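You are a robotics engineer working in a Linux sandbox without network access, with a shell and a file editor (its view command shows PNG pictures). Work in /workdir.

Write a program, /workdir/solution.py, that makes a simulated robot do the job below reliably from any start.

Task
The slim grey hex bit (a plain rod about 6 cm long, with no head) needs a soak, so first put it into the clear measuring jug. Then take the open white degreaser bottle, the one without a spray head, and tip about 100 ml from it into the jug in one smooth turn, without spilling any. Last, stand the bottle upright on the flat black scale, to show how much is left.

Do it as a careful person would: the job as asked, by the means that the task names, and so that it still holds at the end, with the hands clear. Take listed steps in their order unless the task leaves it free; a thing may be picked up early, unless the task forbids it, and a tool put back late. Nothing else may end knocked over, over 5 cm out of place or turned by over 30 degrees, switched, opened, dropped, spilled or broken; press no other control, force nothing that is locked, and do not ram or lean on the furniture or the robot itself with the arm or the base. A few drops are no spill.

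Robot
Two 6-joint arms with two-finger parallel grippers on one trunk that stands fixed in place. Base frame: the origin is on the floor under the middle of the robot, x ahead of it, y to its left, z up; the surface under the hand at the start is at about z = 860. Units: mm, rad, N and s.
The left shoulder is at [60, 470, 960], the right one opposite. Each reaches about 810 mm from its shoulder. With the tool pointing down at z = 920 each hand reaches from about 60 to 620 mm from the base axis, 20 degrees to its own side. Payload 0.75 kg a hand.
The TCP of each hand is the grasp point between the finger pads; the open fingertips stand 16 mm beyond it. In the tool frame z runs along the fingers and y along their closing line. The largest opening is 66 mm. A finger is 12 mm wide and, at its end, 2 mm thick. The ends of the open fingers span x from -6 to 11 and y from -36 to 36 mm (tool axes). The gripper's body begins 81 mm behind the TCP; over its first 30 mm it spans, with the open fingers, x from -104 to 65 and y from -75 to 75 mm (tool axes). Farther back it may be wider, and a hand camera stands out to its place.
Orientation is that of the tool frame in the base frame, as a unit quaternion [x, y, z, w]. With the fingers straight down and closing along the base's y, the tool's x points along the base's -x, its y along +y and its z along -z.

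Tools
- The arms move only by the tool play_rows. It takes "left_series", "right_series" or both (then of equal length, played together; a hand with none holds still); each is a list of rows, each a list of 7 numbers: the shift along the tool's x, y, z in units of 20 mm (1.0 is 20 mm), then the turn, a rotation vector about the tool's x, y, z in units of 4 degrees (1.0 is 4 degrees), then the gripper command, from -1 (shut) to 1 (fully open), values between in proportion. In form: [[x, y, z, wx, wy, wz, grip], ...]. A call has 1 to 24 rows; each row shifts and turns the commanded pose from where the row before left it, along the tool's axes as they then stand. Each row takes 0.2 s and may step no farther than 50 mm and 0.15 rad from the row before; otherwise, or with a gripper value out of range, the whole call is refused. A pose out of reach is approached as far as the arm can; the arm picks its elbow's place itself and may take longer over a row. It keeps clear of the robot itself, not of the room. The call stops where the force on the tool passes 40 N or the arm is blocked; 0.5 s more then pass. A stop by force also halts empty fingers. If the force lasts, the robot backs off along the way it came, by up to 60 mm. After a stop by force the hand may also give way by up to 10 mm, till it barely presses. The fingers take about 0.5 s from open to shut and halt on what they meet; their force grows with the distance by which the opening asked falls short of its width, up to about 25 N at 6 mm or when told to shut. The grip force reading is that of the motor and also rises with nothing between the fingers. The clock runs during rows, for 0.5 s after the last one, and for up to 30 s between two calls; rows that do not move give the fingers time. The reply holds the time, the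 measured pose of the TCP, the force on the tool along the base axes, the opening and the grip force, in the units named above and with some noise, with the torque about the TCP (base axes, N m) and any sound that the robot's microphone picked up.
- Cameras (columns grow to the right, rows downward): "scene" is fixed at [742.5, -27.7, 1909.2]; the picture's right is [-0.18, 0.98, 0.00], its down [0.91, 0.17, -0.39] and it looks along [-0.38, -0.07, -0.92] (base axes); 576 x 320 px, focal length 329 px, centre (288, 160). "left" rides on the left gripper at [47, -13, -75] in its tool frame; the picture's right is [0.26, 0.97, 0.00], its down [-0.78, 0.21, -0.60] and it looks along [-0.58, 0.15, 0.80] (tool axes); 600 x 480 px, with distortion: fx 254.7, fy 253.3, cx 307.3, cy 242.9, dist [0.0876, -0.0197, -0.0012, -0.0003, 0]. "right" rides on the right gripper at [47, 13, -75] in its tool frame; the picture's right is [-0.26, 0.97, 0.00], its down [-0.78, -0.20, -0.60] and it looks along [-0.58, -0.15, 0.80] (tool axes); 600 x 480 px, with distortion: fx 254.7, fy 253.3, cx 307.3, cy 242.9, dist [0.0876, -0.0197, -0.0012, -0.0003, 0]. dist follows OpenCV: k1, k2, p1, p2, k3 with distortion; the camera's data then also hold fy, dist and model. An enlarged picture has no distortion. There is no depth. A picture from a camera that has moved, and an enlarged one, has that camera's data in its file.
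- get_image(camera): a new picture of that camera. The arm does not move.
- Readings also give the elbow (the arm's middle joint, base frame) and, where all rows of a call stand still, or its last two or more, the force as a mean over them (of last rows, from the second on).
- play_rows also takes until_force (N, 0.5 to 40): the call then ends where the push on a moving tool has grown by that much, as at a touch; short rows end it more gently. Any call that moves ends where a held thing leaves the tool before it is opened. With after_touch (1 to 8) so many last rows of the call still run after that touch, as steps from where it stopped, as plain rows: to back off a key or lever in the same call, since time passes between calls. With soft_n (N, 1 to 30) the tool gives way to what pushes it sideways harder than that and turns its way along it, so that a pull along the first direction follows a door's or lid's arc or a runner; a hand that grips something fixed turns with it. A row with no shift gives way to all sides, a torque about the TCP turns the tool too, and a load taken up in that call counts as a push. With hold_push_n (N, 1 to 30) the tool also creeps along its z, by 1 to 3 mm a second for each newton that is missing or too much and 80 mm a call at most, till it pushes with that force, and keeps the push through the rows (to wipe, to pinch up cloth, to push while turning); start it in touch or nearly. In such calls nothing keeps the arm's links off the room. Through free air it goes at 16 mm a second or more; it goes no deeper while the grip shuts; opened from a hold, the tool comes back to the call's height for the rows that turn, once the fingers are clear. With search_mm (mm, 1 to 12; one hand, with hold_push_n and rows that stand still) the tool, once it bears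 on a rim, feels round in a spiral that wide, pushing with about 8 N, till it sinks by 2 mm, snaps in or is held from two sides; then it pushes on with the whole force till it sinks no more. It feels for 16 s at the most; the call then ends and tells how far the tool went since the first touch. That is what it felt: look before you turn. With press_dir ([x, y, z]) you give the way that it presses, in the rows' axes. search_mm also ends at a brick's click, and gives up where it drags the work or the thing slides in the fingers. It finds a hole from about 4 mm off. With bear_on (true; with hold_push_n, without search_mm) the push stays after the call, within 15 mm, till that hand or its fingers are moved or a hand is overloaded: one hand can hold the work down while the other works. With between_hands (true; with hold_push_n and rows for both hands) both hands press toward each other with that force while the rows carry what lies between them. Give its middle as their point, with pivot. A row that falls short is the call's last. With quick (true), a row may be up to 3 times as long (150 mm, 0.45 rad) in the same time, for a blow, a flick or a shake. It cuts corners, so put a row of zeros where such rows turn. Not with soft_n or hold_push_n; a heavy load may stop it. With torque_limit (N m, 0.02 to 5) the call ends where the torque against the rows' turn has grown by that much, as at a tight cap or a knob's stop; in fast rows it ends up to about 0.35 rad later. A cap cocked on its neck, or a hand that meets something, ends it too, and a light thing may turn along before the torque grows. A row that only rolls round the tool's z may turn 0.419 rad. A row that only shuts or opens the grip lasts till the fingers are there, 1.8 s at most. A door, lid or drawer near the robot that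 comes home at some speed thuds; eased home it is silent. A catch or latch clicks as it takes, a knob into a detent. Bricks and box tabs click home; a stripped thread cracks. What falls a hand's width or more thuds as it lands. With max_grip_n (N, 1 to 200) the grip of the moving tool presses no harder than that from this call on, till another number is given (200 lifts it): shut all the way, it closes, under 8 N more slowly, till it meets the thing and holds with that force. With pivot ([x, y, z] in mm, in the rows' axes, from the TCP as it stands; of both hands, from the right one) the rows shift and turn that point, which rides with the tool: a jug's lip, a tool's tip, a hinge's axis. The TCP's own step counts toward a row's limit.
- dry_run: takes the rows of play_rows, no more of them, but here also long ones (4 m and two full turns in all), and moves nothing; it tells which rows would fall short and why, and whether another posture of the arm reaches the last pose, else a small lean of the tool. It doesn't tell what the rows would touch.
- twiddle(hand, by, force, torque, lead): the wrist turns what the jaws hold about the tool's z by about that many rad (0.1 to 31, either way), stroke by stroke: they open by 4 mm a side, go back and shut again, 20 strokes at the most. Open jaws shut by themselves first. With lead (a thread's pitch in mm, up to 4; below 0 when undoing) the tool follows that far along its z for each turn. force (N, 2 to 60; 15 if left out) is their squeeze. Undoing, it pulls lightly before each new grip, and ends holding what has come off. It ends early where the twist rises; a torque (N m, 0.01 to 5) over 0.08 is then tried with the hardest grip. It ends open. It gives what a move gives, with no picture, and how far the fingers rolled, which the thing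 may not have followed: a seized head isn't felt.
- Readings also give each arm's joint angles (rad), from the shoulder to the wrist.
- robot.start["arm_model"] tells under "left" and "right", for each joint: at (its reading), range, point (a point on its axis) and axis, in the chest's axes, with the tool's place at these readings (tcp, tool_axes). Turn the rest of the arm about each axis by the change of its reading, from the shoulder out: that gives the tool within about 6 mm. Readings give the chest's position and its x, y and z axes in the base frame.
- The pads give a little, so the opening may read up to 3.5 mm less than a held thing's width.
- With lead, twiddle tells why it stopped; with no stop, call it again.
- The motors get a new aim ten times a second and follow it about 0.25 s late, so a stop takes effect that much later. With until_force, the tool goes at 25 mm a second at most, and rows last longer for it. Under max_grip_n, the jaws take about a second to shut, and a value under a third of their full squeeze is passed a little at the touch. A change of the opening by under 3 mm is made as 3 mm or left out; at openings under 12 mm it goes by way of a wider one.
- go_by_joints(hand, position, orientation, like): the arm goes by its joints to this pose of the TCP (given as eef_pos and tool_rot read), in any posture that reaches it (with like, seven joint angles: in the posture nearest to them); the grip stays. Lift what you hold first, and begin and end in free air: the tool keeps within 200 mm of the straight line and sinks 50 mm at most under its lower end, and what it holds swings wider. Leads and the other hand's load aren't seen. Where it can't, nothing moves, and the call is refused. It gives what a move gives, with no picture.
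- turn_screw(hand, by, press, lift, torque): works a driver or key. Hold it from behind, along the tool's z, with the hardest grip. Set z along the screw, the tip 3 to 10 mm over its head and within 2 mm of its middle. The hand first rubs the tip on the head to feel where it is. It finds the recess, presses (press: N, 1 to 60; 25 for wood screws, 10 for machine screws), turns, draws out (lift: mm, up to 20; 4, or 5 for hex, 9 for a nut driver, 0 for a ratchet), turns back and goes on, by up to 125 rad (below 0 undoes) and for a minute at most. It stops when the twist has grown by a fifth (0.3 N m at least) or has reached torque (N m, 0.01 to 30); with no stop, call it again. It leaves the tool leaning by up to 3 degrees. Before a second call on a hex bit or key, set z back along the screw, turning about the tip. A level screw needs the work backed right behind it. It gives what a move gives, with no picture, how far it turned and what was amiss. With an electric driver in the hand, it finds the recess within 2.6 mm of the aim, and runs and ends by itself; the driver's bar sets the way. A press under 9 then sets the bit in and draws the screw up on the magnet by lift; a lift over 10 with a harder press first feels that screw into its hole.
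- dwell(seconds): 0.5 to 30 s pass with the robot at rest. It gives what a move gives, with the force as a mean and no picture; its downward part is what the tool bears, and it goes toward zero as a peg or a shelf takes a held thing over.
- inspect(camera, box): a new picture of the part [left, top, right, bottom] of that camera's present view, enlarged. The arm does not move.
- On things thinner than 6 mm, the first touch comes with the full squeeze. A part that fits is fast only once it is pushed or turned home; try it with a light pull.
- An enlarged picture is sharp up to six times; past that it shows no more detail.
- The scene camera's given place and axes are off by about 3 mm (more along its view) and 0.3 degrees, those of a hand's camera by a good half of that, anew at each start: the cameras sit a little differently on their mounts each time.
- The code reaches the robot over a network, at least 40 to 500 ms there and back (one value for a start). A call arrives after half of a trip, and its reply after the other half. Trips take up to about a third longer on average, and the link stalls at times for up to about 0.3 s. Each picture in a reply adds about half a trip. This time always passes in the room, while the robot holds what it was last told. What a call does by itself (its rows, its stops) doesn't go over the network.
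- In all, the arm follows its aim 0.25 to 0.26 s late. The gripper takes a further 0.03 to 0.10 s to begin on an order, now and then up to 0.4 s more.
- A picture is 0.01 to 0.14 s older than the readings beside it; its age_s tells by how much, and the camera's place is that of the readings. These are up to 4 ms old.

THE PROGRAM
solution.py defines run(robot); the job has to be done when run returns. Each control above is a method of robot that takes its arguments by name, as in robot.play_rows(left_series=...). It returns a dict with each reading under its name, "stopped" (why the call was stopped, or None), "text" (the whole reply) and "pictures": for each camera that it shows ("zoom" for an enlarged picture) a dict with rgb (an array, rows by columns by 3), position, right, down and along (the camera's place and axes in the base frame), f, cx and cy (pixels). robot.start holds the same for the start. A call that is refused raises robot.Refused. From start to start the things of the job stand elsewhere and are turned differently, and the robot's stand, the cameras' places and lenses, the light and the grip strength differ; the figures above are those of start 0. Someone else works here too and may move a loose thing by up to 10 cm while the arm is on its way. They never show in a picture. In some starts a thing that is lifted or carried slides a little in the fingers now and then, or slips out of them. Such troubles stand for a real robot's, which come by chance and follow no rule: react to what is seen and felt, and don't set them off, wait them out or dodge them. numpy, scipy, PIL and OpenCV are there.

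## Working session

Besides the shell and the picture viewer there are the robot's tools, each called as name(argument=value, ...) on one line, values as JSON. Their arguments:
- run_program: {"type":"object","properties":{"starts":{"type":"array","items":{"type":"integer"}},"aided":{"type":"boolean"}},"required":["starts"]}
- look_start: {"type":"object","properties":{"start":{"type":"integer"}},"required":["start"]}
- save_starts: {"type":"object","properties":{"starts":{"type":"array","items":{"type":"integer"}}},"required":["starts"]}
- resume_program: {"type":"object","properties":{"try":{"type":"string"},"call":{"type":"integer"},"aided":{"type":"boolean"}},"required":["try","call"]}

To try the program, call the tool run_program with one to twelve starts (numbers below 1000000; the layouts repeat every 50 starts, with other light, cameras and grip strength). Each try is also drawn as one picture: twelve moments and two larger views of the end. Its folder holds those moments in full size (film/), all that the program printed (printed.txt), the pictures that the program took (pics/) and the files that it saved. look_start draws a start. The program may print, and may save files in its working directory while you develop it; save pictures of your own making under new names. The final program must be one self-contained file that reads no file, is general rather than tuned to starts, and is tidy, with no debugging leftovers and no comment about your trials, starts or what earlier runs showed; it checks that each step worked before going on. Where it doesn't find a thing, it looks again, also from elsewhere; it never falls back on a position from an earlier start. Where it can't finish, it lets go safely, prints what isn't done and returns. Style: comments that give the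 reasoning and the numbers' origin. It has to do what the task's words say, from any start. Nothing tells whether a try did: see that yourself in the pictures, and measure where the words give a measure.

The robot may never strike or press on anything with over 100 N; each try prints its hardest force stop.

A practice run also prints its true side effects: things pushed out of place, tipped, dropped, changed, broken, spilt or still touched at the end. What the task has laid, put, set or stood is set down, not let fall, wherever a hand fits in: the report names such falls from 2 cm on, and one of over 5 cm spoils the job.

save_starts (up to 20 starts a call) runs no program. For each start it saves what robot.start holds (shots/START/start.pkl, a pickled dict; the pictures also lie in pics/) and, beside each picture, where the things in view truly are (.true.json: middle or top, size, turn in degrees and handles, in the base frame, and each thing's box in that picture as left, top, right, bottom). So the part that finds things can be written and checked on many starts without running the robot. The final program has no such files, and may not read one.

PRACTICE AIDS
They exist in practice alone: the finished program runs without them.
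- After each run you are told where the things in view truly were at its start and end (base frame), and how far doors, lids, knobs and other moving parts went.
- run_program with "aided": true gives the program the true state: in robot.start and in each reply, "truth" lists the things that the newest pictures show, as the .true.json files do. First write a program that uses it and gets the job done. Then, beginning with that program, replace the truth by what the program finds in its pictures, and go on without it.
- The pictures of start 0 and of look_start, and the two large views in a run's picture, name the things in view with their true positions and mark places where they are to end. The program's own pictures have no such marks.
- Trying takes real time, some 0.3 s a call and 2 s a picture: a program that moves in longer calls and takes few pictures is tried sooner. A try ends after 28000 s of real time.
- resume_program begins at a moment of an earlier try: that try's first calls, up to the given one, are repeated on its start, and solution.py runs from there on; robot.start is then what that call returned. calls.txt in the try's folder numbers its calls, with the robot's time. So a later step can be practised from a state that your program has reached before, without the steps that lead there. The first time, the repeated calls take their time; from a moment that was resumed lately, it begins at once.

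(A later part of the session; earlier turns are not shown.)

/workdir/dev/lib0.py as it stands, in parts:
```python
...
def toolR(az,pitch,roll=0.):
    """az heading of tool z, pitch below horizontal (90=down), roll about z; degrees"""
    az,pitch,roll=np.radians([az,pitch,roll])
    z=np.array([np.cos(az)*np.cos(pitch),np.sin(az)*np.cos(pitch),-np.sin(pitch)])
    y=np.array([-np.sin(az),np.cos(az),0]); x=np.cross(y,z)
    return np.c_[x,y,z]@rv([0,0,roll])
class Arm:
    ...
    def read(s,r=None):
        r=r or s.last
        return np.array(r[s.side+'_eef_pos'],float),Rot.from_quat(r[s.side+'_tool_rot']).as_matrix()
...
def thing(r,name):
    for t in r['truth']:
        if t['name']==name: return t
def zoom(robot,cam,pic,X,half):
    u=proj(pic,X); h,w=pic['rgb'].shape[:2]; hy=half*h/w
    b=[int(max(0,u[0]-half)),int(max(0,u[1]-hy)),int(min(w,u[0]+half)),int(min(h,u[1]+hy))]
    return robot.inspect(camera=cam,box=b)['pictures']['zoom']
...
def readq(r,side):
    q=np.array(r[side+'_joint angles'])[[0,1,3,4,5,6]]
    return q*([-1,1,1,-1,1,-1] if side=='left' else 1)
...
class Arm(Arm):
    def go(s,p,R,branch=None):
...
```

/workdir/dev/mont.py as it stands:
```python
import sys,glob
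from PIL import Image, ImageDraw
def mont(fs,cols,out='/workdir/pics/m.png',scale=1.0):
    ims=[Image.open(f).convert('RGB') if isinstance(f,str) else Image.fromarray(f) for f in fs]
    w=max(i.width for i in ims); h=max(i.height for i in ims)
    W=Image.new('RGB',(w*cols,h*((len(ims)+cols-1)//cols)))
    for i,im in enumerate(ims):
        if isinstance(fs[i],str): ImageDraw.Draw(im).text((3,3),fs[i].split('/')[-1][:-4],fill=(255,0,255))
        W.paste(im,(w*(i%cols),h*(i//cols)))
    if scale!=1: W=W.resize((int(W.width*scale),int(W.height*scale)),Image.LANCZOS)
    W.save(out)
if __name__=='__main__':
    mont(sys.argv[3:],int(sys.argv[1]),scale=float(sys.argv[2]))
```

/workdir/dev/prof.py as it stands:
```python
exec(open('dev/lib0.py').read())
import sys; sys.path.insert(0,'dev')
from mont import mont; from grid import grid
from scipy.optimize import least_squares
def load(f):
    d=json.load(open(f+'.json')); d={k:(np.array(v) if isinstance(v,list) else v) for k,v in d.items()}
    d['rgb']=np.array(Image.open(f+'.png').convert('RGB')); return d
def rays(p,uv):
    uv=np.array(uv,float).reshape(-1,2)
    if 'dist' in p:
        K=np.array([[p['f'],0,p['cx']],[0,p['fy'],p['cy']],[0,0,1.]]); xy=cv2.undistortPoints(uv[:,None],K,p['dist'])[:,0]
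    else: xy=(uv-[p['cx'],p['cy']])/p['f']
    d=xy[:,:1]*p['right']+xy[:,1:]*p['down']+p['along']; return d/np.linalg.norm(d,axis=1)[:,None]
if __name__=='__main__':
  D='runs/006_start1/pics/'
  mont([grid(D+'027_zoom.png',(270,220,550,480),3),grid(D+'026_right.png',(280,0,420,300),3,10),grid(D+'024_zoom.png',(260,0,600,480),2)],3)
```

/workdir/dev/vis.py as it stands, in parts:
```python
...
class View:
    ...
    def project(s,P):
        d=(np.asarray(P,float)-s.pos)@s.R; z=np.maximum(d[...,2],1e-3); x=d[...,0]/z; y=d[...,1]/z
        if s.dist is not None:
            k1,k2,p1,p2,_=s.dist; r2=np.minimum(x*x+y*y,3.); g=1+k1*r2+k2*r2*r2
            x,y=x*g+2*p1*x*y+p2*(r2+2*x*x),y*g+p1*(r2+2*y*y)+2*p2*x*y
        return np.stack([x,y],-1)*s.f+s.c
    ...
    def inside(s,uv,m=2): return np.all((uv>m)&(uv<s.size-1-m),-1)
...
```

View /workdir/pics/m.png

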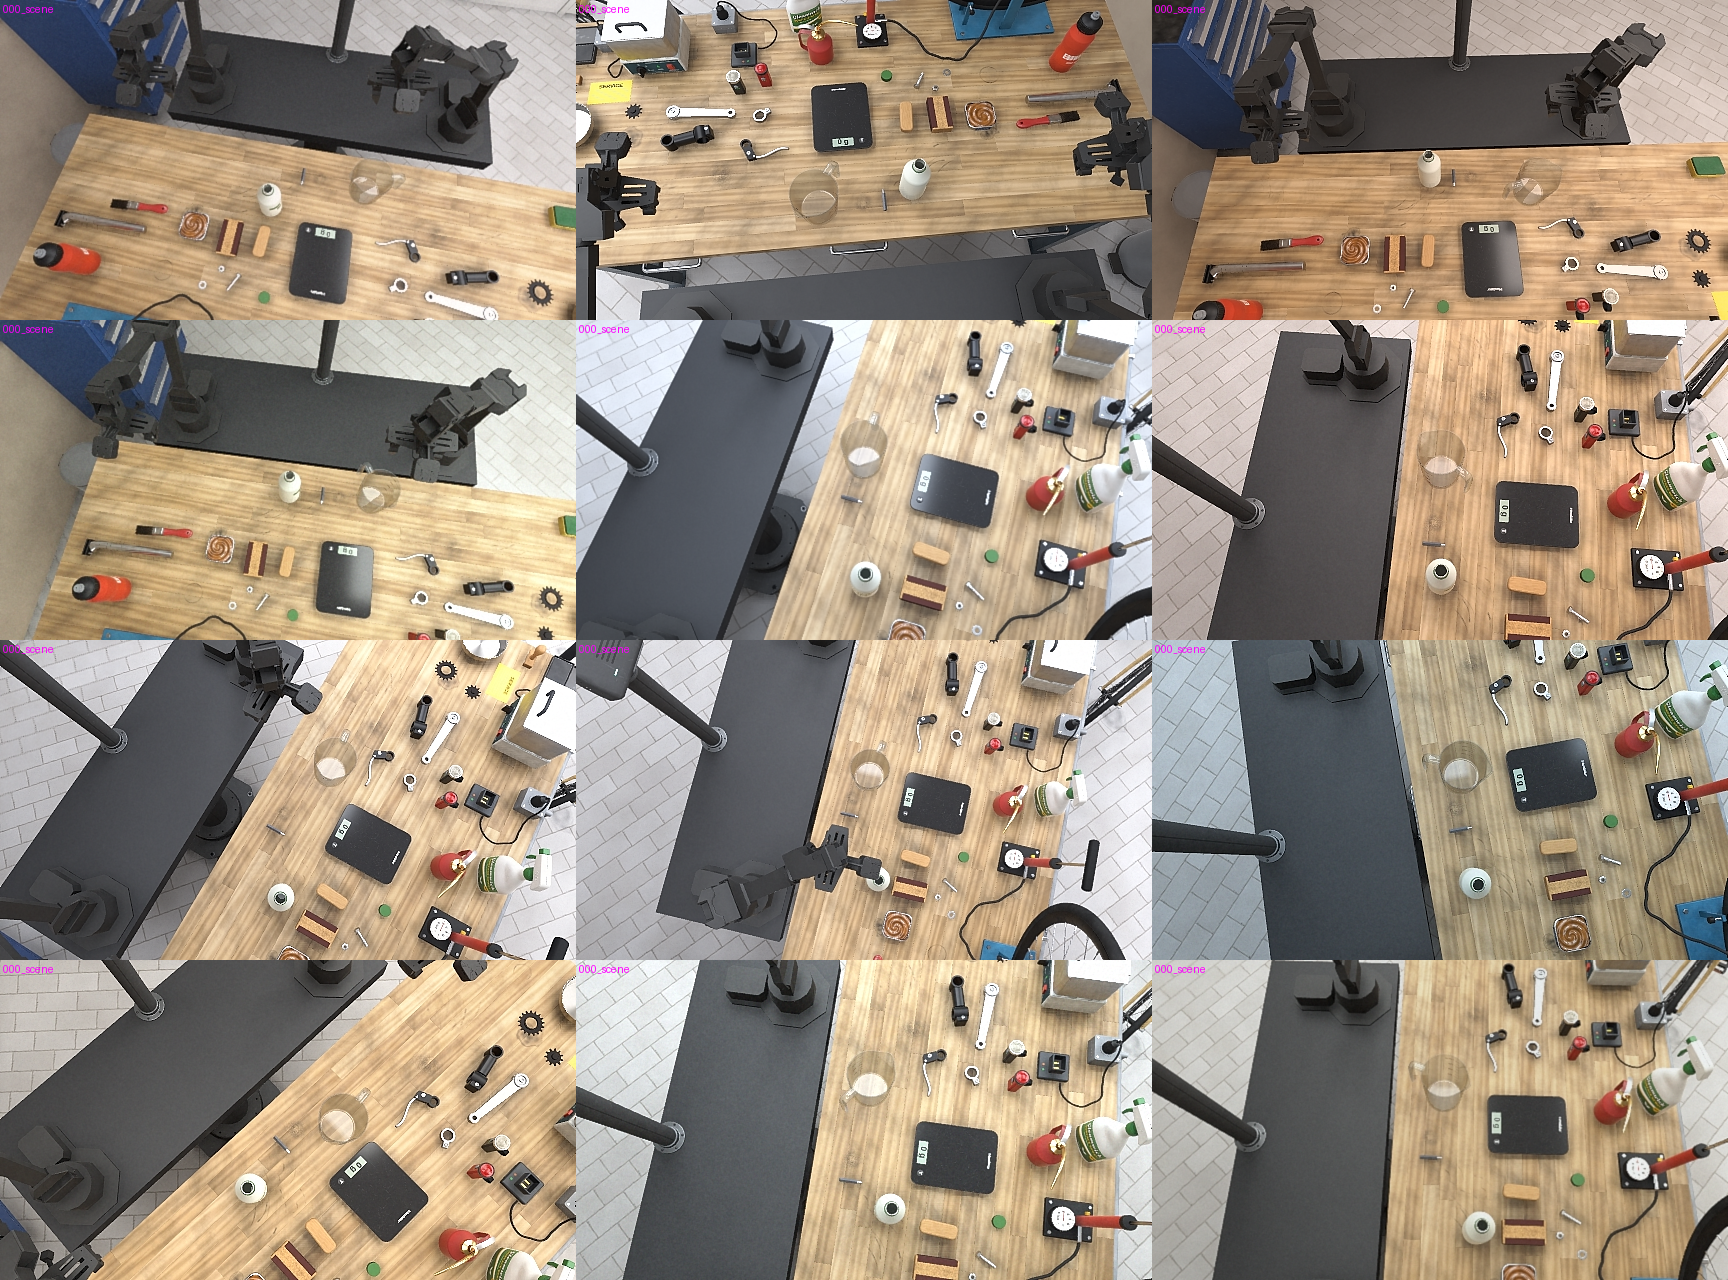

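```bash
cd /workdir/dev; python3 -c "import cv2; print(cv2.__version__, hasattr(cv2,'SIFT_create'))"; cat > e1.py <<'EOF'
import pickle
def run(robot):
    Arm.show=lambda s:None
    D={}
    L=Arm(robot,'left'); Rr=Arm(robot,'right')
    for a in (L,Rr):
        if abs(a.p[1])<400: a.go([300,a.sh[1],1160],toolR(0,90))
    r=robot.get_image(camera='scene'); sc=r['pictures']['scene']; D['scene']=sc; D['truth']=r['truth']
    T=np.array(thing(r,'long hex bit')['centre']); J=np.array(thing(r,'jug')['top']); B=np.array(thing(r,'degreaser bottle')['centre']); S=np.array(thing(r,'kitchen scale pan')['top'])
    v=View(sc); g=np.array([(x,y,860) for x in range(200,801,20) for y in range(-440,421,20)]); uv=v.project(g); uv=uv[v.inside(uv,0)]
    D['tiles']=[]
    for i in range(3):
        for j in range(3):
            b=[i*192,[0,106,213][j],i*192+192,[107,213,320][j]]
            if ((uv[:,0]>b[0])&(uv[:,0]<b[2])&(uv[:,1]>b[1])&(uv[:,1]<b[3])).sum()>8: D['tiles'].append(robot.inspect(camera='scene',box=b)['pictures']['zoom'])
    D['zjug']=zoom(robot,'scene',sc,J+[0,0,80],72); D['zbot']=zoom(robot,'scene',sc,B,48); D['zbit']=zoom(robot,'scene',sc,T,48)
    D['hand']=[]
    def look(a,p,R,tag):
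        try: a.go(p,R)
        except (AssertionError,robot.Refused) as e: print(tag,'no'); return
        r=robot.get_image(camera=a.side); D['hand'].append(dict(tag=tag,side=a.side,pic=r['pictures'][a.side],truth=r['truth'],read=a.read(),q=readq(a.last,a.side)))
    look(L,[J[0],J[1],1130],toolR(L.az(J),80),'jug1')
    look(L,[J[0],J[1],1060],toolR(L.az(J),90),'jug2')
    look(L,[T[0]-30,T[1],1130],toolR(-30,50),'bit1')
    look(L,[T[0]-30,T[1],1090],toolR(-10,50),'bit2')
    look(L,[S[0]-40,S[1]+20,1160],toolR(L.az(S)+20,0,180),'scaleL')
    look(L,[300,470,1160],toolR(0,90),'park')
    az=Rr.az(B)-20; R=toolR(az,0,180)
    look(Rr,[B[0],B[1],1130]-100*R[:,2],R,'bot1')
    look(Rr,[B[0],B[1],1060]-60*R[:,2],R,'bot2')
    look(Rr,[B[0],B[1],1230]-20*R[:,2],R,'bot3')
    look(Rr,[J[0],J[1]-100,1230],toolR(Rr.az(J)-20,0,180),'jugR')
    pickle.dump(D,open('data.pkl','wb'))
EOF
cat lib0.py vis.py e1.py > ../solution.py
```

```text
4.12.0 True
```

run_program(starts=[50,52,4,57,8,19], aided=true)

```text
start 50: the program ran to its end; ended at 26 s after 31 calls; force stops 0; side effects: none; picture: runs/013_start50/film.png
truly, at the start (base frame, mm): long hex bit middle [356.0, -50.0, 865.0], turned -90.0 degrees; jug top [368.0, 158.0, 864.0], turned 102.0 degrees; degreaser bottle middle [476.0, -136.0, 954.0], turned -154.0 degrees; measuring jug middle [365.0, 172.0, 932.0], turned 102.0 degrees; kitchen scale pan top [638.0, 50.0, 878.0], turned -90.0 degrees; paint brush middle [555.0, -560.0, 868.0], turned -86.0 degrees; brake lever arm middle [524.0, 257.0, 867.0], turned to -0.0 degrees (shut 0.0, open 32.0); brake lever screw middle [523.0, 319.0, 881.0], turned to 0.0 degrees (shut -720.0, open 760.0); grease tin middle [585.0, -360.0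, 871.0], turned -90.0 degrees; brake lever middle [538.0, 323.0, 868.0], turned -165.0 degrees; rag drawer middle [441.0, -510.0, 734.0], slid to 0.0 (shut 0.0, open 340.0)
truly, at the end (base frame, mm): long hex bit middle [356.0, -50.0, 865.0], turned -90.0 degrees; jug top [368.0, 158.0, 864.0], turned 102.0 degrees; degreaser bottle middle [476.0, -136.0, 954.0], turned -154.0 degrees; measuring jug middle [365.0, 172.0, 932.0], turned 102.0 degrees; kitchen scale pan top [638.0, 50.0, 878.0], turned -90.0 degrees; brake lever screw middle [523.0, 319.0, 881.0], turned to 0.0 degrees (shut -720.0, open 760.0); kitchen scale tare button middle [534.0, -5.0, 879.0], slid to -0.0 (shut 0.0, open 2.0); stem bolt middle [599.0, 433.0, 905.0], turned to 0.0 degrees (shut -720.0, open 760.0); handlebar stem middle [586.0, 494.0, 880.0], turned -78.0 degrees; brake lever middle [538.0, 323.0, 868.0], turned -165.0 degrees; brake lever arm middle [524.0, 257.0, 867.0], turned to -0.0 degrees (shut 0.0, open 32.0); sponge middle [350.0, 800.0, 876.0]; kitchen scale middle [620.0, 50.0, 869.0], turned -90.0 degrees
truly, parts that move: brake lever arm turns from 0 (shut) to 32 (open) degrees: -0 at the start, -0 to -0 on the way, -0 at the end; brake lever screw turns from -720 (shut) to 760 (open) degrees: 0 at the start, 0 to 0 on the way, 0 at the end; rag drawer slides from 0 (shut) to 340 (open) mm: 0 at the start, 0 to 0 on the way, 0 at the end; stem bolt turns from -720 (shut) to 760 (open) degrees: 0 at the start, 0 to 0 on the way, 0 at the end; rack clamp bolt turns from -720 (shut) to 760 (open) degrees: 0 at the start, 0 to 0 on the way, 0 at the end; rear lamp button slides from 0 (shut) to 2 (open) mm: -0 at the start, -0 to -0 on the way, -0 at the end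; kitchen scale tare button slides from 0 (shut) to 2 (open) mm: -0 at the start, -0 to -0 on the way, -0 at the end; front lamp button slides from 0 (shut) to 2 (open) mm: -0 at the start, -0 to -0 on the way, -0 at the end
go [ 0.   -0.34  1.58  0.    1.9   0.  ]
go [-0.79  0.19  1.1   0.    1.68 -0.  ]
go [-0.79  0.28  1.2  -0.    1.66 -0.  ]
go [-1.24  0.49  0.79  0.45  1.33 -0.71]
go [-1.3   0.64  0.67  0.62  1.5  -1.06]
go [-0.78  0.48  1.23  1.8   0.52  1.31]
go [ 0.   -0.34  1.58  0.    1.9   0.  ]
go [ 1.06 -0.18  2.22 -2.03  0.85 -0.92]
go [ 0.97  0.05  2.23 -2.28  0.92 -0.61]
go [ 0.9  -0.08  1.76 -1.74  0.59 -1.37]
go [ 1.17  0.21  1.39 -1.65  0.41 -1.48]

start 52: the program ran to its end; ended at 21 s after 31 calls; force stops 0; side effects: none; picture: runs/013_start52/film.png
truly, at the start (base frame, mm): long hex bit middle [306.0, -50.0, 865.0], turned -90.0 degrees; jug top [362.0, 194.0, 864.0], turned -74.0 degrees; degreaser bottle middle [303.0, -129.0, 954.0], turned -87.0 degrees; measuring jug middle [366.0, 180.0, 932.0], turned -74.0 degrees; kitchen scale pan top [588.0, 50.0, 878.0], turned -90.0 degrees; paint brush middle [505.0, -560.0, 868.0], turned -86.0 degrees; grease tin middle [535.0, -360.0, 871.0], turned -90.0 degrees; brake lever arm middle [474.0, 257.0, 867.0], turned to -0.0 degrees (shut 0.0, open 32.0); brake lever screw middle [473.0, 319.0, 881.0], turned to 0.0 degrees (shut -720.0, open 760.0); spare seat post middle [588.0, -654.0, 874.0], turned -90.0 degrees; sanding block middle [550.0, -240.0, 875.0], turned 0.0 degrees; kitchen scale tare button middle [484.0, -5.0, 879.0], slid to -0.0 (shut 0.0, open 2.0); bike bottle cap middle [700.0, -650.0, 1065.0], turned -82.0 degrees
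truly, at the end (base frame, mm): long hex bit middle [306.0, -50.0, 865.0], turned -90.0 degrees; jug top [362.0, 194.0, 864.0], turned -74.0 degrees; degreaser bottle middle [303.0, -129.0, 954.0], turned -87.0 degrees; measuring jug middle [366.0, 180.0, 932.0], turned -74.0 degrees; kitchen scale pan top [588.0, 50.0, 878.0], turned -90.0 degrees; stem bolt middle [549.0, 433.0, 905.0], turned to 0.0 degrees (shut -720.0, open 760.0); brake lever screw middle [473.0, 319.0, 881.0], turned to 0.0 degrees (shut -720.0, open 760.0); handlebar stem middle [536.0, 494.0, 880.0], turned -78.0 degrees; brake lever middle [488.0, 323.0, 868.0], turned -165.0 degrees; kitchen scale tare button middle [484.0, -5.0, 879.0], slid to -0.0 (shut 0.0, open 2.0); brake lever arm middle [474.0, 257.0, 867.0], turned to -0.0 degrees (shut 0.0, open 32.0); kitchen scale middle [570.0, 50.0, 869.0], turned -90.0 degrees; spare crank arm middle [621.0, 464.0, 870.0], turned -96.0 degrees; crank bolt middle [629.0, 545.0, 880.0], turned to 0.0 degrees (shut -720.0, open 760.0); sponge middle [300.0, 800.0, 876.0]; greasy sprocket middle [540.0, 700.0, 863.0], turned -90.0 degrees
truly, parts that move: brake lever arm turns from 0 (shut) to 32 (open) degrees: -0 at the start, -0 to -0 on the way, -0 at the end; brake lever screw turns from -720 (shut) to 760 (open) degrees: 0 at the start, 0 to 0 on the way, 0 at the end; kitchen scale tare button slides from 0 (shut) to 2 (open) mm: -0 at the start, -0 to -0 on the way, -0 at the end; spares drawer slides from 0 (shut) to 340 (open) mm: 0 at the start, 0 to 0 on the way, 0 at the end; stem bolt turns from -720 (shut) to 760 (open) degrees: 0 at the start, 0 to 0 on the way, 0 at the end; crank bolt turns from -720 (shut) to 760 (open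) degrees: 0 at the start, 0 to 0 on the way, 0 at the end; rack clamp bolt turns from -720 (shut) to 760 (open) degrees: 0 at the start, 0 to 0 on the way, 0 at the end; rear lamp button slides from 0 (shut) to 2 (open) mm: -0 at the start, -0 to -0 on the way, -0 at the end
go [ 0.   -0.34  1.58  0.    1.9   0.  ]
go [-0.74  0.08  1.25  0.    1.64 -0.  ]
go [-0.74  0.17  1.35  0.    1.62 -0.  ]
go [-1.35  0.42  0.9   0.51  1.33 -0.82]
go [-1.39  0.57  0.79  0.65  1.51 -1.17]
go [-0.85  0.34  1.44  1.92  0.56  1.16]
go [ 0.   -0.34  1.58  0.    1.9   0.  ]
go [ 1.6  -0.55  2.52 -1.82  1.04 -1.1 ]
go [ 1.42 -0.27  2.6  -2.14  1.05 -0.66]
go [ 1.29 -0.44  2.1  -1.68  0.69 -1.43]
go [ 1.2   0.32  1.24 -1.54  0.41 -1.61]

start 4: the program ran to its end; ended at 23 s after 31 calls; force stops 0; side effects: none; picture: runs/013_start4/film.png
truly, at the start (base frame, mm): long hex bit middle [406.0, 50.0, 865.0], turned -90.0 degrees; jug top [408.0, 165.0, 864.0], turned 87.0 degrees; degreaser bottle middle [503.0, -156.0, 954.0], turned -26.0 degrees; measuring jug middle [409.0, 180.0, 932.0], turned 87.0 degrees; kitchen scale pan top [688.0, 150.0, 878.0], turned -90.0 degrees; brake lever screw middle [573.0, 419.0, 881.0], turned to 0.0 degrees (shut -720.0, open 760.0); brake lever middle [588.0, 423.0, 868.0], turned -165.0 degrees; brake lever arm middle [574.0, 357.0, 867.0], turned to -0.0 degrees (shut 0.0, open 32.0); paint brush middle [605.0, -460.0, 868.0], turned -86.0 degrees; stem bolt middle [649.0, 533.0, 905.0], turned to 0.0 degrees (shut -720.0, open 760.0)
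truly, at the end (base frame, mm): long hex bit middle [406.0, 50.0, 865.0], turned -90.0 degrees; jug top [408.0, 165.0, 864.0], turned 87.0 degrees; degreaser bottle middle [503.0, -156.0, 954.0], turned -26.0 degrees; measuring jug middle [409.0, 180.0, 932.0], turned 87.0 degrees; kitchen scale pan top [688.0, 150.0, 878.0], turned -90.0 degrees; kitchen scale tare button middle [584.0, 95.0, 879.0], slid to -0.0 (shut 0.0, open 2.0); brake lever screw middle [573.0, 419.0, 881.0], turned to 0.0 degrees (shut -720.0, open 760.0); brake lever middle [588.0, 423.0, 868.0], turned -165.0 degrees; brake lever arm middle [574.0, 357.0, 867.0], turned to -0.0 degrees (shut 0.0, open 32.0); cleaning brush middle [645.0, -40.0, 877.0], turned -5.0 degrees; stem bolt middle [649.0, 533.0, 905.0], turned to 0.0 degrees (shut -720.0, open 760.0); kitchen scale middle [670.0, 150.0, 869.0], turned -90.0 degrees; handlebar stem middle [636.0, 594.0, 880.0], turned -78.0 degrees
truly, parts that move: brake lever screw turns from -720 (shut) to 760 (open) degrees: 0 at the start, 0 to 0 on the way, 0 at the end; brake lever arm turns from 0 (shut) to 32 (open) degrees: -0 at the start, -0 to -0 on the way, -0 at the end; stem bolt turns from -720 (shut) to 760 (open) degrees: 0 at the start, 0 to 0 on the way, 0 at the end; kitchen scale tare button slides from 0 (shut) to 2 (open) mm: -0 at the start, -0 to -0 on the way, -0 at the end; tube drawer slides from 0 (shut) to 340 (open) mm: 0 at the start, 0 to 0 on the way, 0 at the end; rack clamp bolt turns from -720 (shut) to 760 (open) degrees: 0 at the start, 0 to 0 on the way, 0 at the end; rear lamp button slides from 0 (shut) to 2 (open) mm: -0 at the start, -0 to -0 on the way, -0 at the end; spray bottle trigger turns from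 0 (shut) to 20 (open) degrees: -0 at the start, -0 to -0 on the way, -0 at the end
go [-0.72  0.29  0.95  0.    1.73 -0.  ]
go [-0.72  0.38  1.05  0.    1.71 -0.  ]
go [-1.05  0.18  1.26  0.37  1.1  -0.59]
go [-1.13  0.28  1.25  0.59  1.22 -1.05]
go [-0.62  0.43  1.29  1.85  0.52  1.25]
go [ 0.   -0.34  1.58  0.    1.9   0.  ]
go [ 0.99 -0.16  2.2  -2.04  0.84 -0.92]
go [ 0.91  0.08  2.2  -2.29  0.91 -0.61]
go [ 0.84 -0.05  1.72 -1.74  0.58 -1.37]
go [ 1.11  0.31  1.25 -1.55  0.39 -1.59]

start 57: the program ran to its end; ended at 28 s after 23 calls; force stops 0; side effects: none; picture: runs/013_start57/film.png
truly, at the start (base frame, mm): long hex bit middle [306.0, -150.0, 865.0], turned -90.0 degrees; jug top [341.0, -9.0, 864.0], turned 77.0 degrees; degreaser bottle middle [439.0, -327.0, 954.0], turned -102.0 degrees; measuring jug middle [344.0, 5.0, 932.0], turned 77.0 degrees; kitchen scale pan top [588.0, -50.0, 878.0], turned -90.0 degrees; sponge middle [300.0, 700.0, 876.0]; handlebar stem middle [536.0, 394.0, 880.0], turned -78.0 degrees; greasy sprocket middle [540.0, 600.0, 863.0], turned -90.0 degrees; kitchen scale tare button middle [484.0, -105.0, 879.0], slid to -0.0 (shut 0.0, open 2.0); brake lever middle [488.0, 223.0, 868.0], turned -165.0 degrees; crank bolt middle [629.0, 444.0, 880.0], turned to 0.0 degrees (shut -720.0, open 760.0); cleaning brush middle [545.0, -240.0, 877.0], turned -5.0 degrees; spare crank arm middle [621.0, 363.0, 870.0], turned -96.0 degrees
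truly, at the end (base frame, mm): long hex bit middle [306.0, -150.0, 865.0], turned -90.0 degrees; jug top [341.0, -9.0, 864.0], turned 77.0 degrees; degreaser bottle middle [439.0, -327.0, 954.0], turned -102.0 degrees; measuring jug middle [344.0, 5.0, 932.0], turned 77.0 degrees; kitchen scale pan top [588.0, -50.0, 878.0], turned -90.0 degrees; sponge middle [300.0, 700.0, 876.0]; handlebar stem middle [536.0, 394.0, 880.0], turned -78.0 degrees; kitchen scale tare button middle [484.0, -105.0, 879.0], slid to -0.0 (shut 0.0, open 2.0); greasy sprocket middle [540.0, 600.0, 863.0], turned -90.0 degrees; brake lever screw middle [473.0, 219.0, 881.0], turned to 0.0 degrees (shut -720.0, open 760.0); cleaning brush middle [545.0, -240.0, 877.0], turned -5.0 degrees; brake lever middle [488.0, 223.0, 868.0], turned -165.0 degrees; kitchen scale middle [570.0, -50.0, 869.0], turned -90.0 degrees; crank bolt middle [629.0, 444.0, 880.0], turned to 0.0 degrees (shut -720.0, open 760.0); spare crank arm middle [621.0, 363.0, 870.0], turned -96.0 degrees
truly, parts that move: kitchen scale tare button slides from 0 (shut) to 2 (open) mm: -0 at the start, -0 to -0 on the way, -0 at the end; crank bolt turns from -720 (shut) to 760 (open) degrees: 0 at the start, 0 to 0 on the way, 0 at the end; brake lever screw turns from -720 (shut) to 760 (open) degrees: 0 at the start, 0 to 0 on the way, 0 at the end; rear lamp button slides from 0 (shut) to 2 (open) mm: -0 at the start, -0 to -0 on the way, -0 at the end; brake lever arm turns from 0 (shut) to 32 (open) degrees: -0 at the start, -0 to -0 on the way, -0 at the end; spray bottle trigger turns from 0 (shut) to 20 (open) degrees: -0 at the start, -0 to -0 on the way, -0 at the end
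go [ 0.   -0.34  1.58  0.    1.9   0.  ]
jug1 no
jug2 no
bit1 no
bit2 no
go [-0.94  0.59  1.03  1.66  0.51  1.47]
go [ 0.   -0.34  1.58  0.    1.9   0.  ]
go [ 1.06 -0.59  2.55 -1.79  1.09 -1.13]
go [ 0.87 -0.32  2.63 -2.1   1.07 -0.68]
go [ 0.72 -0.49  2.13 -1.66  0.72 -1.45]
go [ 1.08 -0.3   1.98 -1.83  0.43 -1.29]

start 8: the program ran to its end; ended at 20 s after 30 calls; force stops 0; side effects: none; picture: runs/013_start8/film.png
truly, at the start (base frame, mm): long hex bit middle [306.0, -50.0, 865.0], turned -90.0 degrees; jug top [333.0, 92.0, 864.0], turned 157.0 degrees; degreaser bottle middle [311.0, -188.0, 954.0], turned 49.0 degrees; measuring jug middle [320.0, 98.0, 932.0], turned 157.0 degrees; kitchen scale pan top [588.0, 50.0, 878.0], turned -90.0 degrees; stem bolt middle [549.0, 433.0, 905.0], turned to 0.0 degrees (shut -720.0, open 760.0); paint brush middle [505.0, -560.0, 868.0], turned -86.0 degrees; handlebar stem middle [536.0, 494.0, 880.0], turned -78.0 degrees; brake lever middle [488.0, 323.0, 868.0], turned -165.0 degrees; grease tin middle [535.0, -360.0, 871.0], turned -90.0 degrees; brake lever arm middle [474.0, 257.0, 867.0], turned to -0.0 degrees (shut 0.0, open 32.0); sponge middle [300.0, 800.0, 876.0]; spare crank arm middle [621.0, 464.0, 870.0], turned -96.0 degrees; crank bolt middle [629.0, 545.0, 880.0], turned to 0.0 degrees (shut -720.0, open 760.0); spare seat post middle [588.0, -654.0, 874.0], turned -90.0 degrees; sanding block middle [550.0, -240.0, 875.0], turned 0.0 degrees
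truly, at the end (base frame, mm): long hex bit middle [306.0, -50.0, 865.0], turned -90.0 degrees; jug top [333.0, 92.0, 864.0], turned 157.0 degrees; degreaser bottle middle [311.0, -188.0, 954.0], turned 49.0 degrees; measuring jug middle [320.0, 98.0, 932.0], turned 157.0 degrees; kitchen scale pan top [588.0, 50.0, 878.0], turned -90.0 degrees; stem bolt middle [549.0, 433.0, 905.0], turned to 0.0 degrees (shut -720.0, open 760.0); brake lever screw middle [473.0, 319.0, 881.0], turned to 0.0 degrees (shut -720.0, open 760.0); handlebar stem middle [536.0, 494.0, 880.0], turned -78.0 degrees; brake lever middle [488.0, 323.0, 868.0], turned -165.0 degrees; kitchen scale tare button middle [484.0, -5.0, 879.0], slid to -0.0 (shut 0.0, open 2.0); brake lever arm middle [474.0, 257.0, 867.0], turned to -0.0 degrees (shut 0.0, open 32.0); cleaning brush middle [545.0, -140.0, 877.0], turned -5.0 degrees; kitchen scale middle [570.0, 50.0, 869.0], turned -90.0 degrees; spare crank arm middle [621.0, 464.0, 870.0], turned -96.0 degrees; sponge middle [300.0, 800.0, 876.0]; crank bolt middle [629.0, 545.0, 880.0], turned to 0.0 degrees (shut -720.0, open 760.0)
truly, parts that move: stem bolt turns from -720 (shut) to 760 (open) degrees: 0 at the start, 0 to 0 on the way, 0 at the end; brake lever arm turns from 0 (shut) to 32 (open) degrees: -0 at the start, -0 to -0 on the way, -0 at the end; crank bolt turns from -720 (shut) to 760 (open) degrees: 0 at the start, 0 to 0 on the way, 0 at the end; brake lever screw turns from -720 (shut) to 760 (open) degrees: 0 at the start, 0 to 0 on the way, 0 at the end; kitchen scale tare button slides from 0 (shut) to 2 (open) mm: -0 at the start, -0 to -0 on the way, -0 at the end; tube drawer slides from 0 (shut) to 340 (open)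 mm: 0 at the start, 0 to 0 on the way, 0 at the end; rack clamp bolt turns from -720 (shut) to 760 (open) degrees: 0 at the start, 0 to 0 on the way, 0 at the end; rear lamp button slides from 0 (shut) to 2 (open) mm: -0 at the start, -0 to -0 on the way, -0 at the end
go [-0.95  0.31  0.92  0.    1.73 -0.  ]
go [-0.95  0.39  1.03  0.    1.72 -0.  ]
go [-1.35  0.42  0.9   0.51  1.33 -0.82]
go [-1.39  0.57  0.79  0.65  1.51 -1.17]
go [-0.85  0.34  1.44  1.92  0.56  1.16]
go [ 0.   -0.34  1.58  0.    1.9   0.  ]
go [ 1.66 -0.68  2.59 -1.71  1.19 -1.2 ]
go [ 1.43 -0.41  2.71 -2.02  1.11 -0.74]
go [ 1.26 -0.58  2.19 -1.62  0.77 -1.5 ]
go [ 1.19 -0.03  1.71 -1.8   0.43 -1.31]

start 19: the program ran to its end; ended at 19 s after 31 calls; force stops 0; side effects: none; picture: runs/013_start19/film.png
truly, at the start (base frame, mm): long hex bit middle [356.0, -50.0, 865.0], turned -90.0 degrees; jug top [325.0, 39.0, 864.0], turned 6.0 degrees; degreaser bottle middle [482.0, -208.0, 954.0], turned 173.0 degrees; measuring jug middle [340.0, 40.0, 932.0], turned 6.0 degrees; kitchen scale pan top [638.0, 50.0, 878.0], turned -90.0 degrees; stem bolt middle [599.0, 433.0, 905.0], turned to 0.0 degrees (shut -720.0, open 760.0); paint brush middle [555.0, -560.0, 868.0], turned -86.0 degrees; handlebar stem middle [586.0, 494.0, 880.0], turned -78.0 degrees; brake lever middle [538.0, 323.0, 868.0], turned -165.0 degrees; grease tin middle [585.0, -360.0, 871.0], turned -90.0 degrees; brake lever arm middle [524.0, 257.0, 867.0], turned to -0.0 degrees (shut 0.0, open 32.0); sponge middle [350.0, 800.0, 876.0]; rag drawer middle [441.0, -510.0, 734.0], slid to 0.0 (shut 0.0, open 340.0)
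truly, at the end (base frame, mm): long hex bit middle [356.0, -50.0, 865.0], turned -90.0 degrees; jug top [325.0, 39.0, 864.0], turned 6.0 degrees; degreaser bottle middle [482.0, -208.0, 954.0], turned 173.0 degrees; measuring jug middle [340.0, 40.0, 932.0], turned 6.0 degrees; kitchen scale pan top [638.0, 50.0, 878.0], turned -90.0 degrees; stem bolt middle [599.0, 433.0, 905.0], turned to 0.0 degrees (shut -720.0, open 760.0); kitchen scale tare button middle [534.0, -5.0, 879.0], slid to -0.0 (shut 0.0, open 2.0); handlebar stem middle [586.0, 494.0, 880.0], turned -78.0 degrees; brake lever middle [538.0, 323.0, 868.0], turned -165.0 degrees; brake lever arm middle [524.0, 257.0, 867.0], turned to -0.0 degrees (shut 0.0, open 32.0); cleaning brush middle [595.0, -140.0, 877.0], turned -5.0 degrees; sponge middle [350.0, 800.0, 876.0]
truly, parts that move: stem bolt turns from -720 (shut) to 760 (open) degrees: 0 at the start, 0 to 0 on the way, 0 at the end; brake lever arm turns from 0 (shut) to 32 (open) degrees: -0 at the start, -0 to -0 on the way, -0 at the end; rag drawer slides from 0 (shut) to 340 (open) mm: 0 at the start, 0 to 0 on the way, 0 at the end; brake lever screw turns from -720 (shut) to 760 (open) degrees: 0 at the start, 0 to 0 on the way, 0 at the end; kitchen scale tare button slides from 0 (shut) to 2 (open) mm: -0 at the start, -0 to -0 on the way, -0 at the end; tube drawer slides from 0 (shut) to 340 (open) mm: 0 at the start, 0 to 0 on the way, 0 at the end; rack clamp bolt turns from -720 (shut) to 760 (open) degrees: 0 at the start, 0 to 0 on the way, 0 at the end; rear lamp button slides from 0 (shut) to 2 (open) mm: -0 at the start, -0 to -0 on the way, -0 at the end
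go [-1.02  0.54  0.54 -0.    1.89  0.  ]
go [-1.02  0.6   0.68 -0.    1.86  0.  ]
go [-1.24  0.49  0.79  0.45  1.33 -0.71]
go [-1.3   0.64  0.67  0.62  1.5  -1.06]
go [-0.78  0.48  1.23  1.8   0.52  1.31]
go [ 0.   -0.34  1.58  0.    1.9   0.  ]
go [ 1.   -0.3   2.33 -1.99  0.89 -0.96]
go [ 0.89 -0.05  2.36 -2.26  0.96 -0.61]
go [ 0.81 -0.19  1.88 -1.74  0.61 -1.36]
go [ 1.17 -0.2   1.89 -1.83  0.44 -1.29]
```

```bash
cd /workdir; ls runs/013_start50; cat > dev/t.py <<'EOF'
exec(open('dev/prof.py').read().split("if __name__")[0])
import pickle
D=pickle.load(open('runs/013_start50/data.pkl','rb'))
print(len(D['tiles']),[h['tag'] for h in D['hand']])
mont([h['pic']['rgb'] for h in D['hand']]+[D['zjug']['rgb'],D['zbit']['rgb'],D['tiles'][2]['rgb']],4,scale=.75)
EOF
python3 dev/t.py
```

```text
calls.txt
data.pkl
film
film.png
pics
printed.txt
solution.py
6 ['jug1', 'jug2', 'bit1', 'bit2', 'scaleL', 'park', 'bot1', 'bot2', 'bot3', 'jugR']
```

View /workdir/pics/m.png

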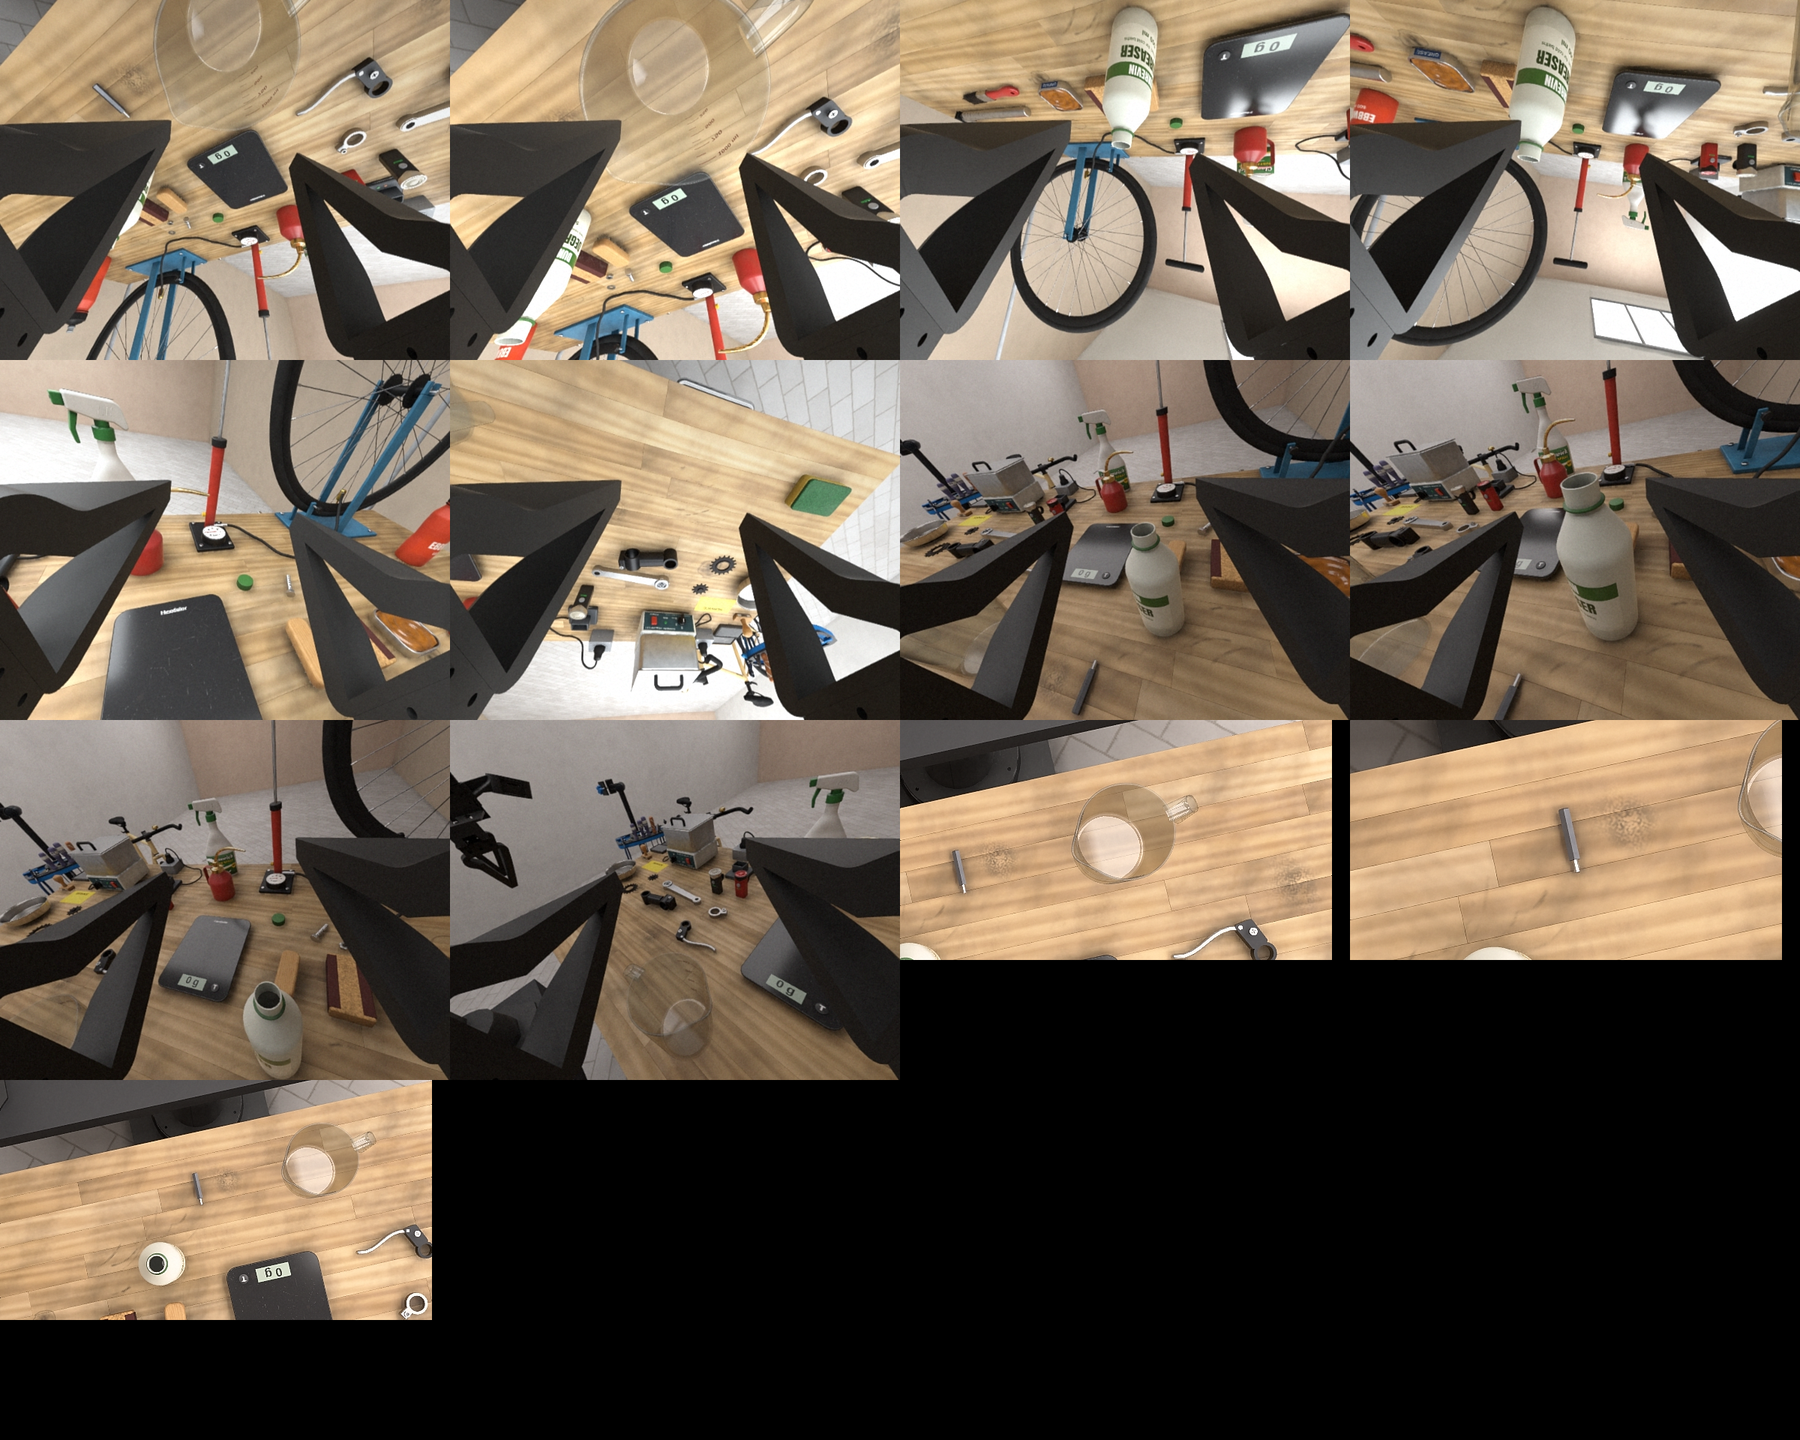

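```bash
cd /workdir; cat > dev/base.py <<'EOF'
exec(open('/workdir/dev/lib0.py').read()); exec(open('/workdir/dev/vis.py').read())
import sys,pickle,glob; sys.path.insert(0,'/workdir/dev')
from mont import mont; from plot import plot
def load(f):
    d=json.load(open(f+'.json')); d={k:(np.array(v) if isinstance(v,list) else v) for k,v in d.items()}
    d['rgb']=np.array(Image.open(f+'.png').convert('RGB')); return d
def tr(T,name): return [t for t in T if t['name']==name][0]
EOF
cat > dev/t.py <<'EOF'
exec(open('dev/base.py').read())
X0,Y0,NX,NY=150,-500,700,1000
gx,gy=np.meshgrid(X0+np.arange(NX),Y0+np.arange(NY),indexing='ij'); G=np.dstack([gx,gy,np.full(gx.shape,860.)])
def ortho(v):
    uv=v.project(G).astype(np.float32); ok=v.inside(uv,1)&(((G-v.pos)@v.R[:,2])>20)
    return cv2.remap(v.rgb,uv,None,cv2.INTER_LINEAR)*ok[...,None].astype(np.uint8),ok
ims=[]
for s in (50,8):
    D=pickle.load(open(f'runs/013_start{s}/data.pkl','rb'))
    M=np.zeros((NX,NY,3),np.uint8)
    for t in D['tiles']:
        o,ok=ortho(View(t)); M[ok]=o[ok]
    ims.append(M)
    for tag in ('jug2','bot2'):
        h=[h for h in D['hand'] if h['tag']==tag][0]; o=ortho(View(h['pic']))[0]; ims.append(np.clip(o*(1.8 if o.mean()<50 else 1),0,255).astype(np.uint8))
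mont(ims,3,scale=.62)
EOF
python3 dev/t.py
```

```text
(no output)
```

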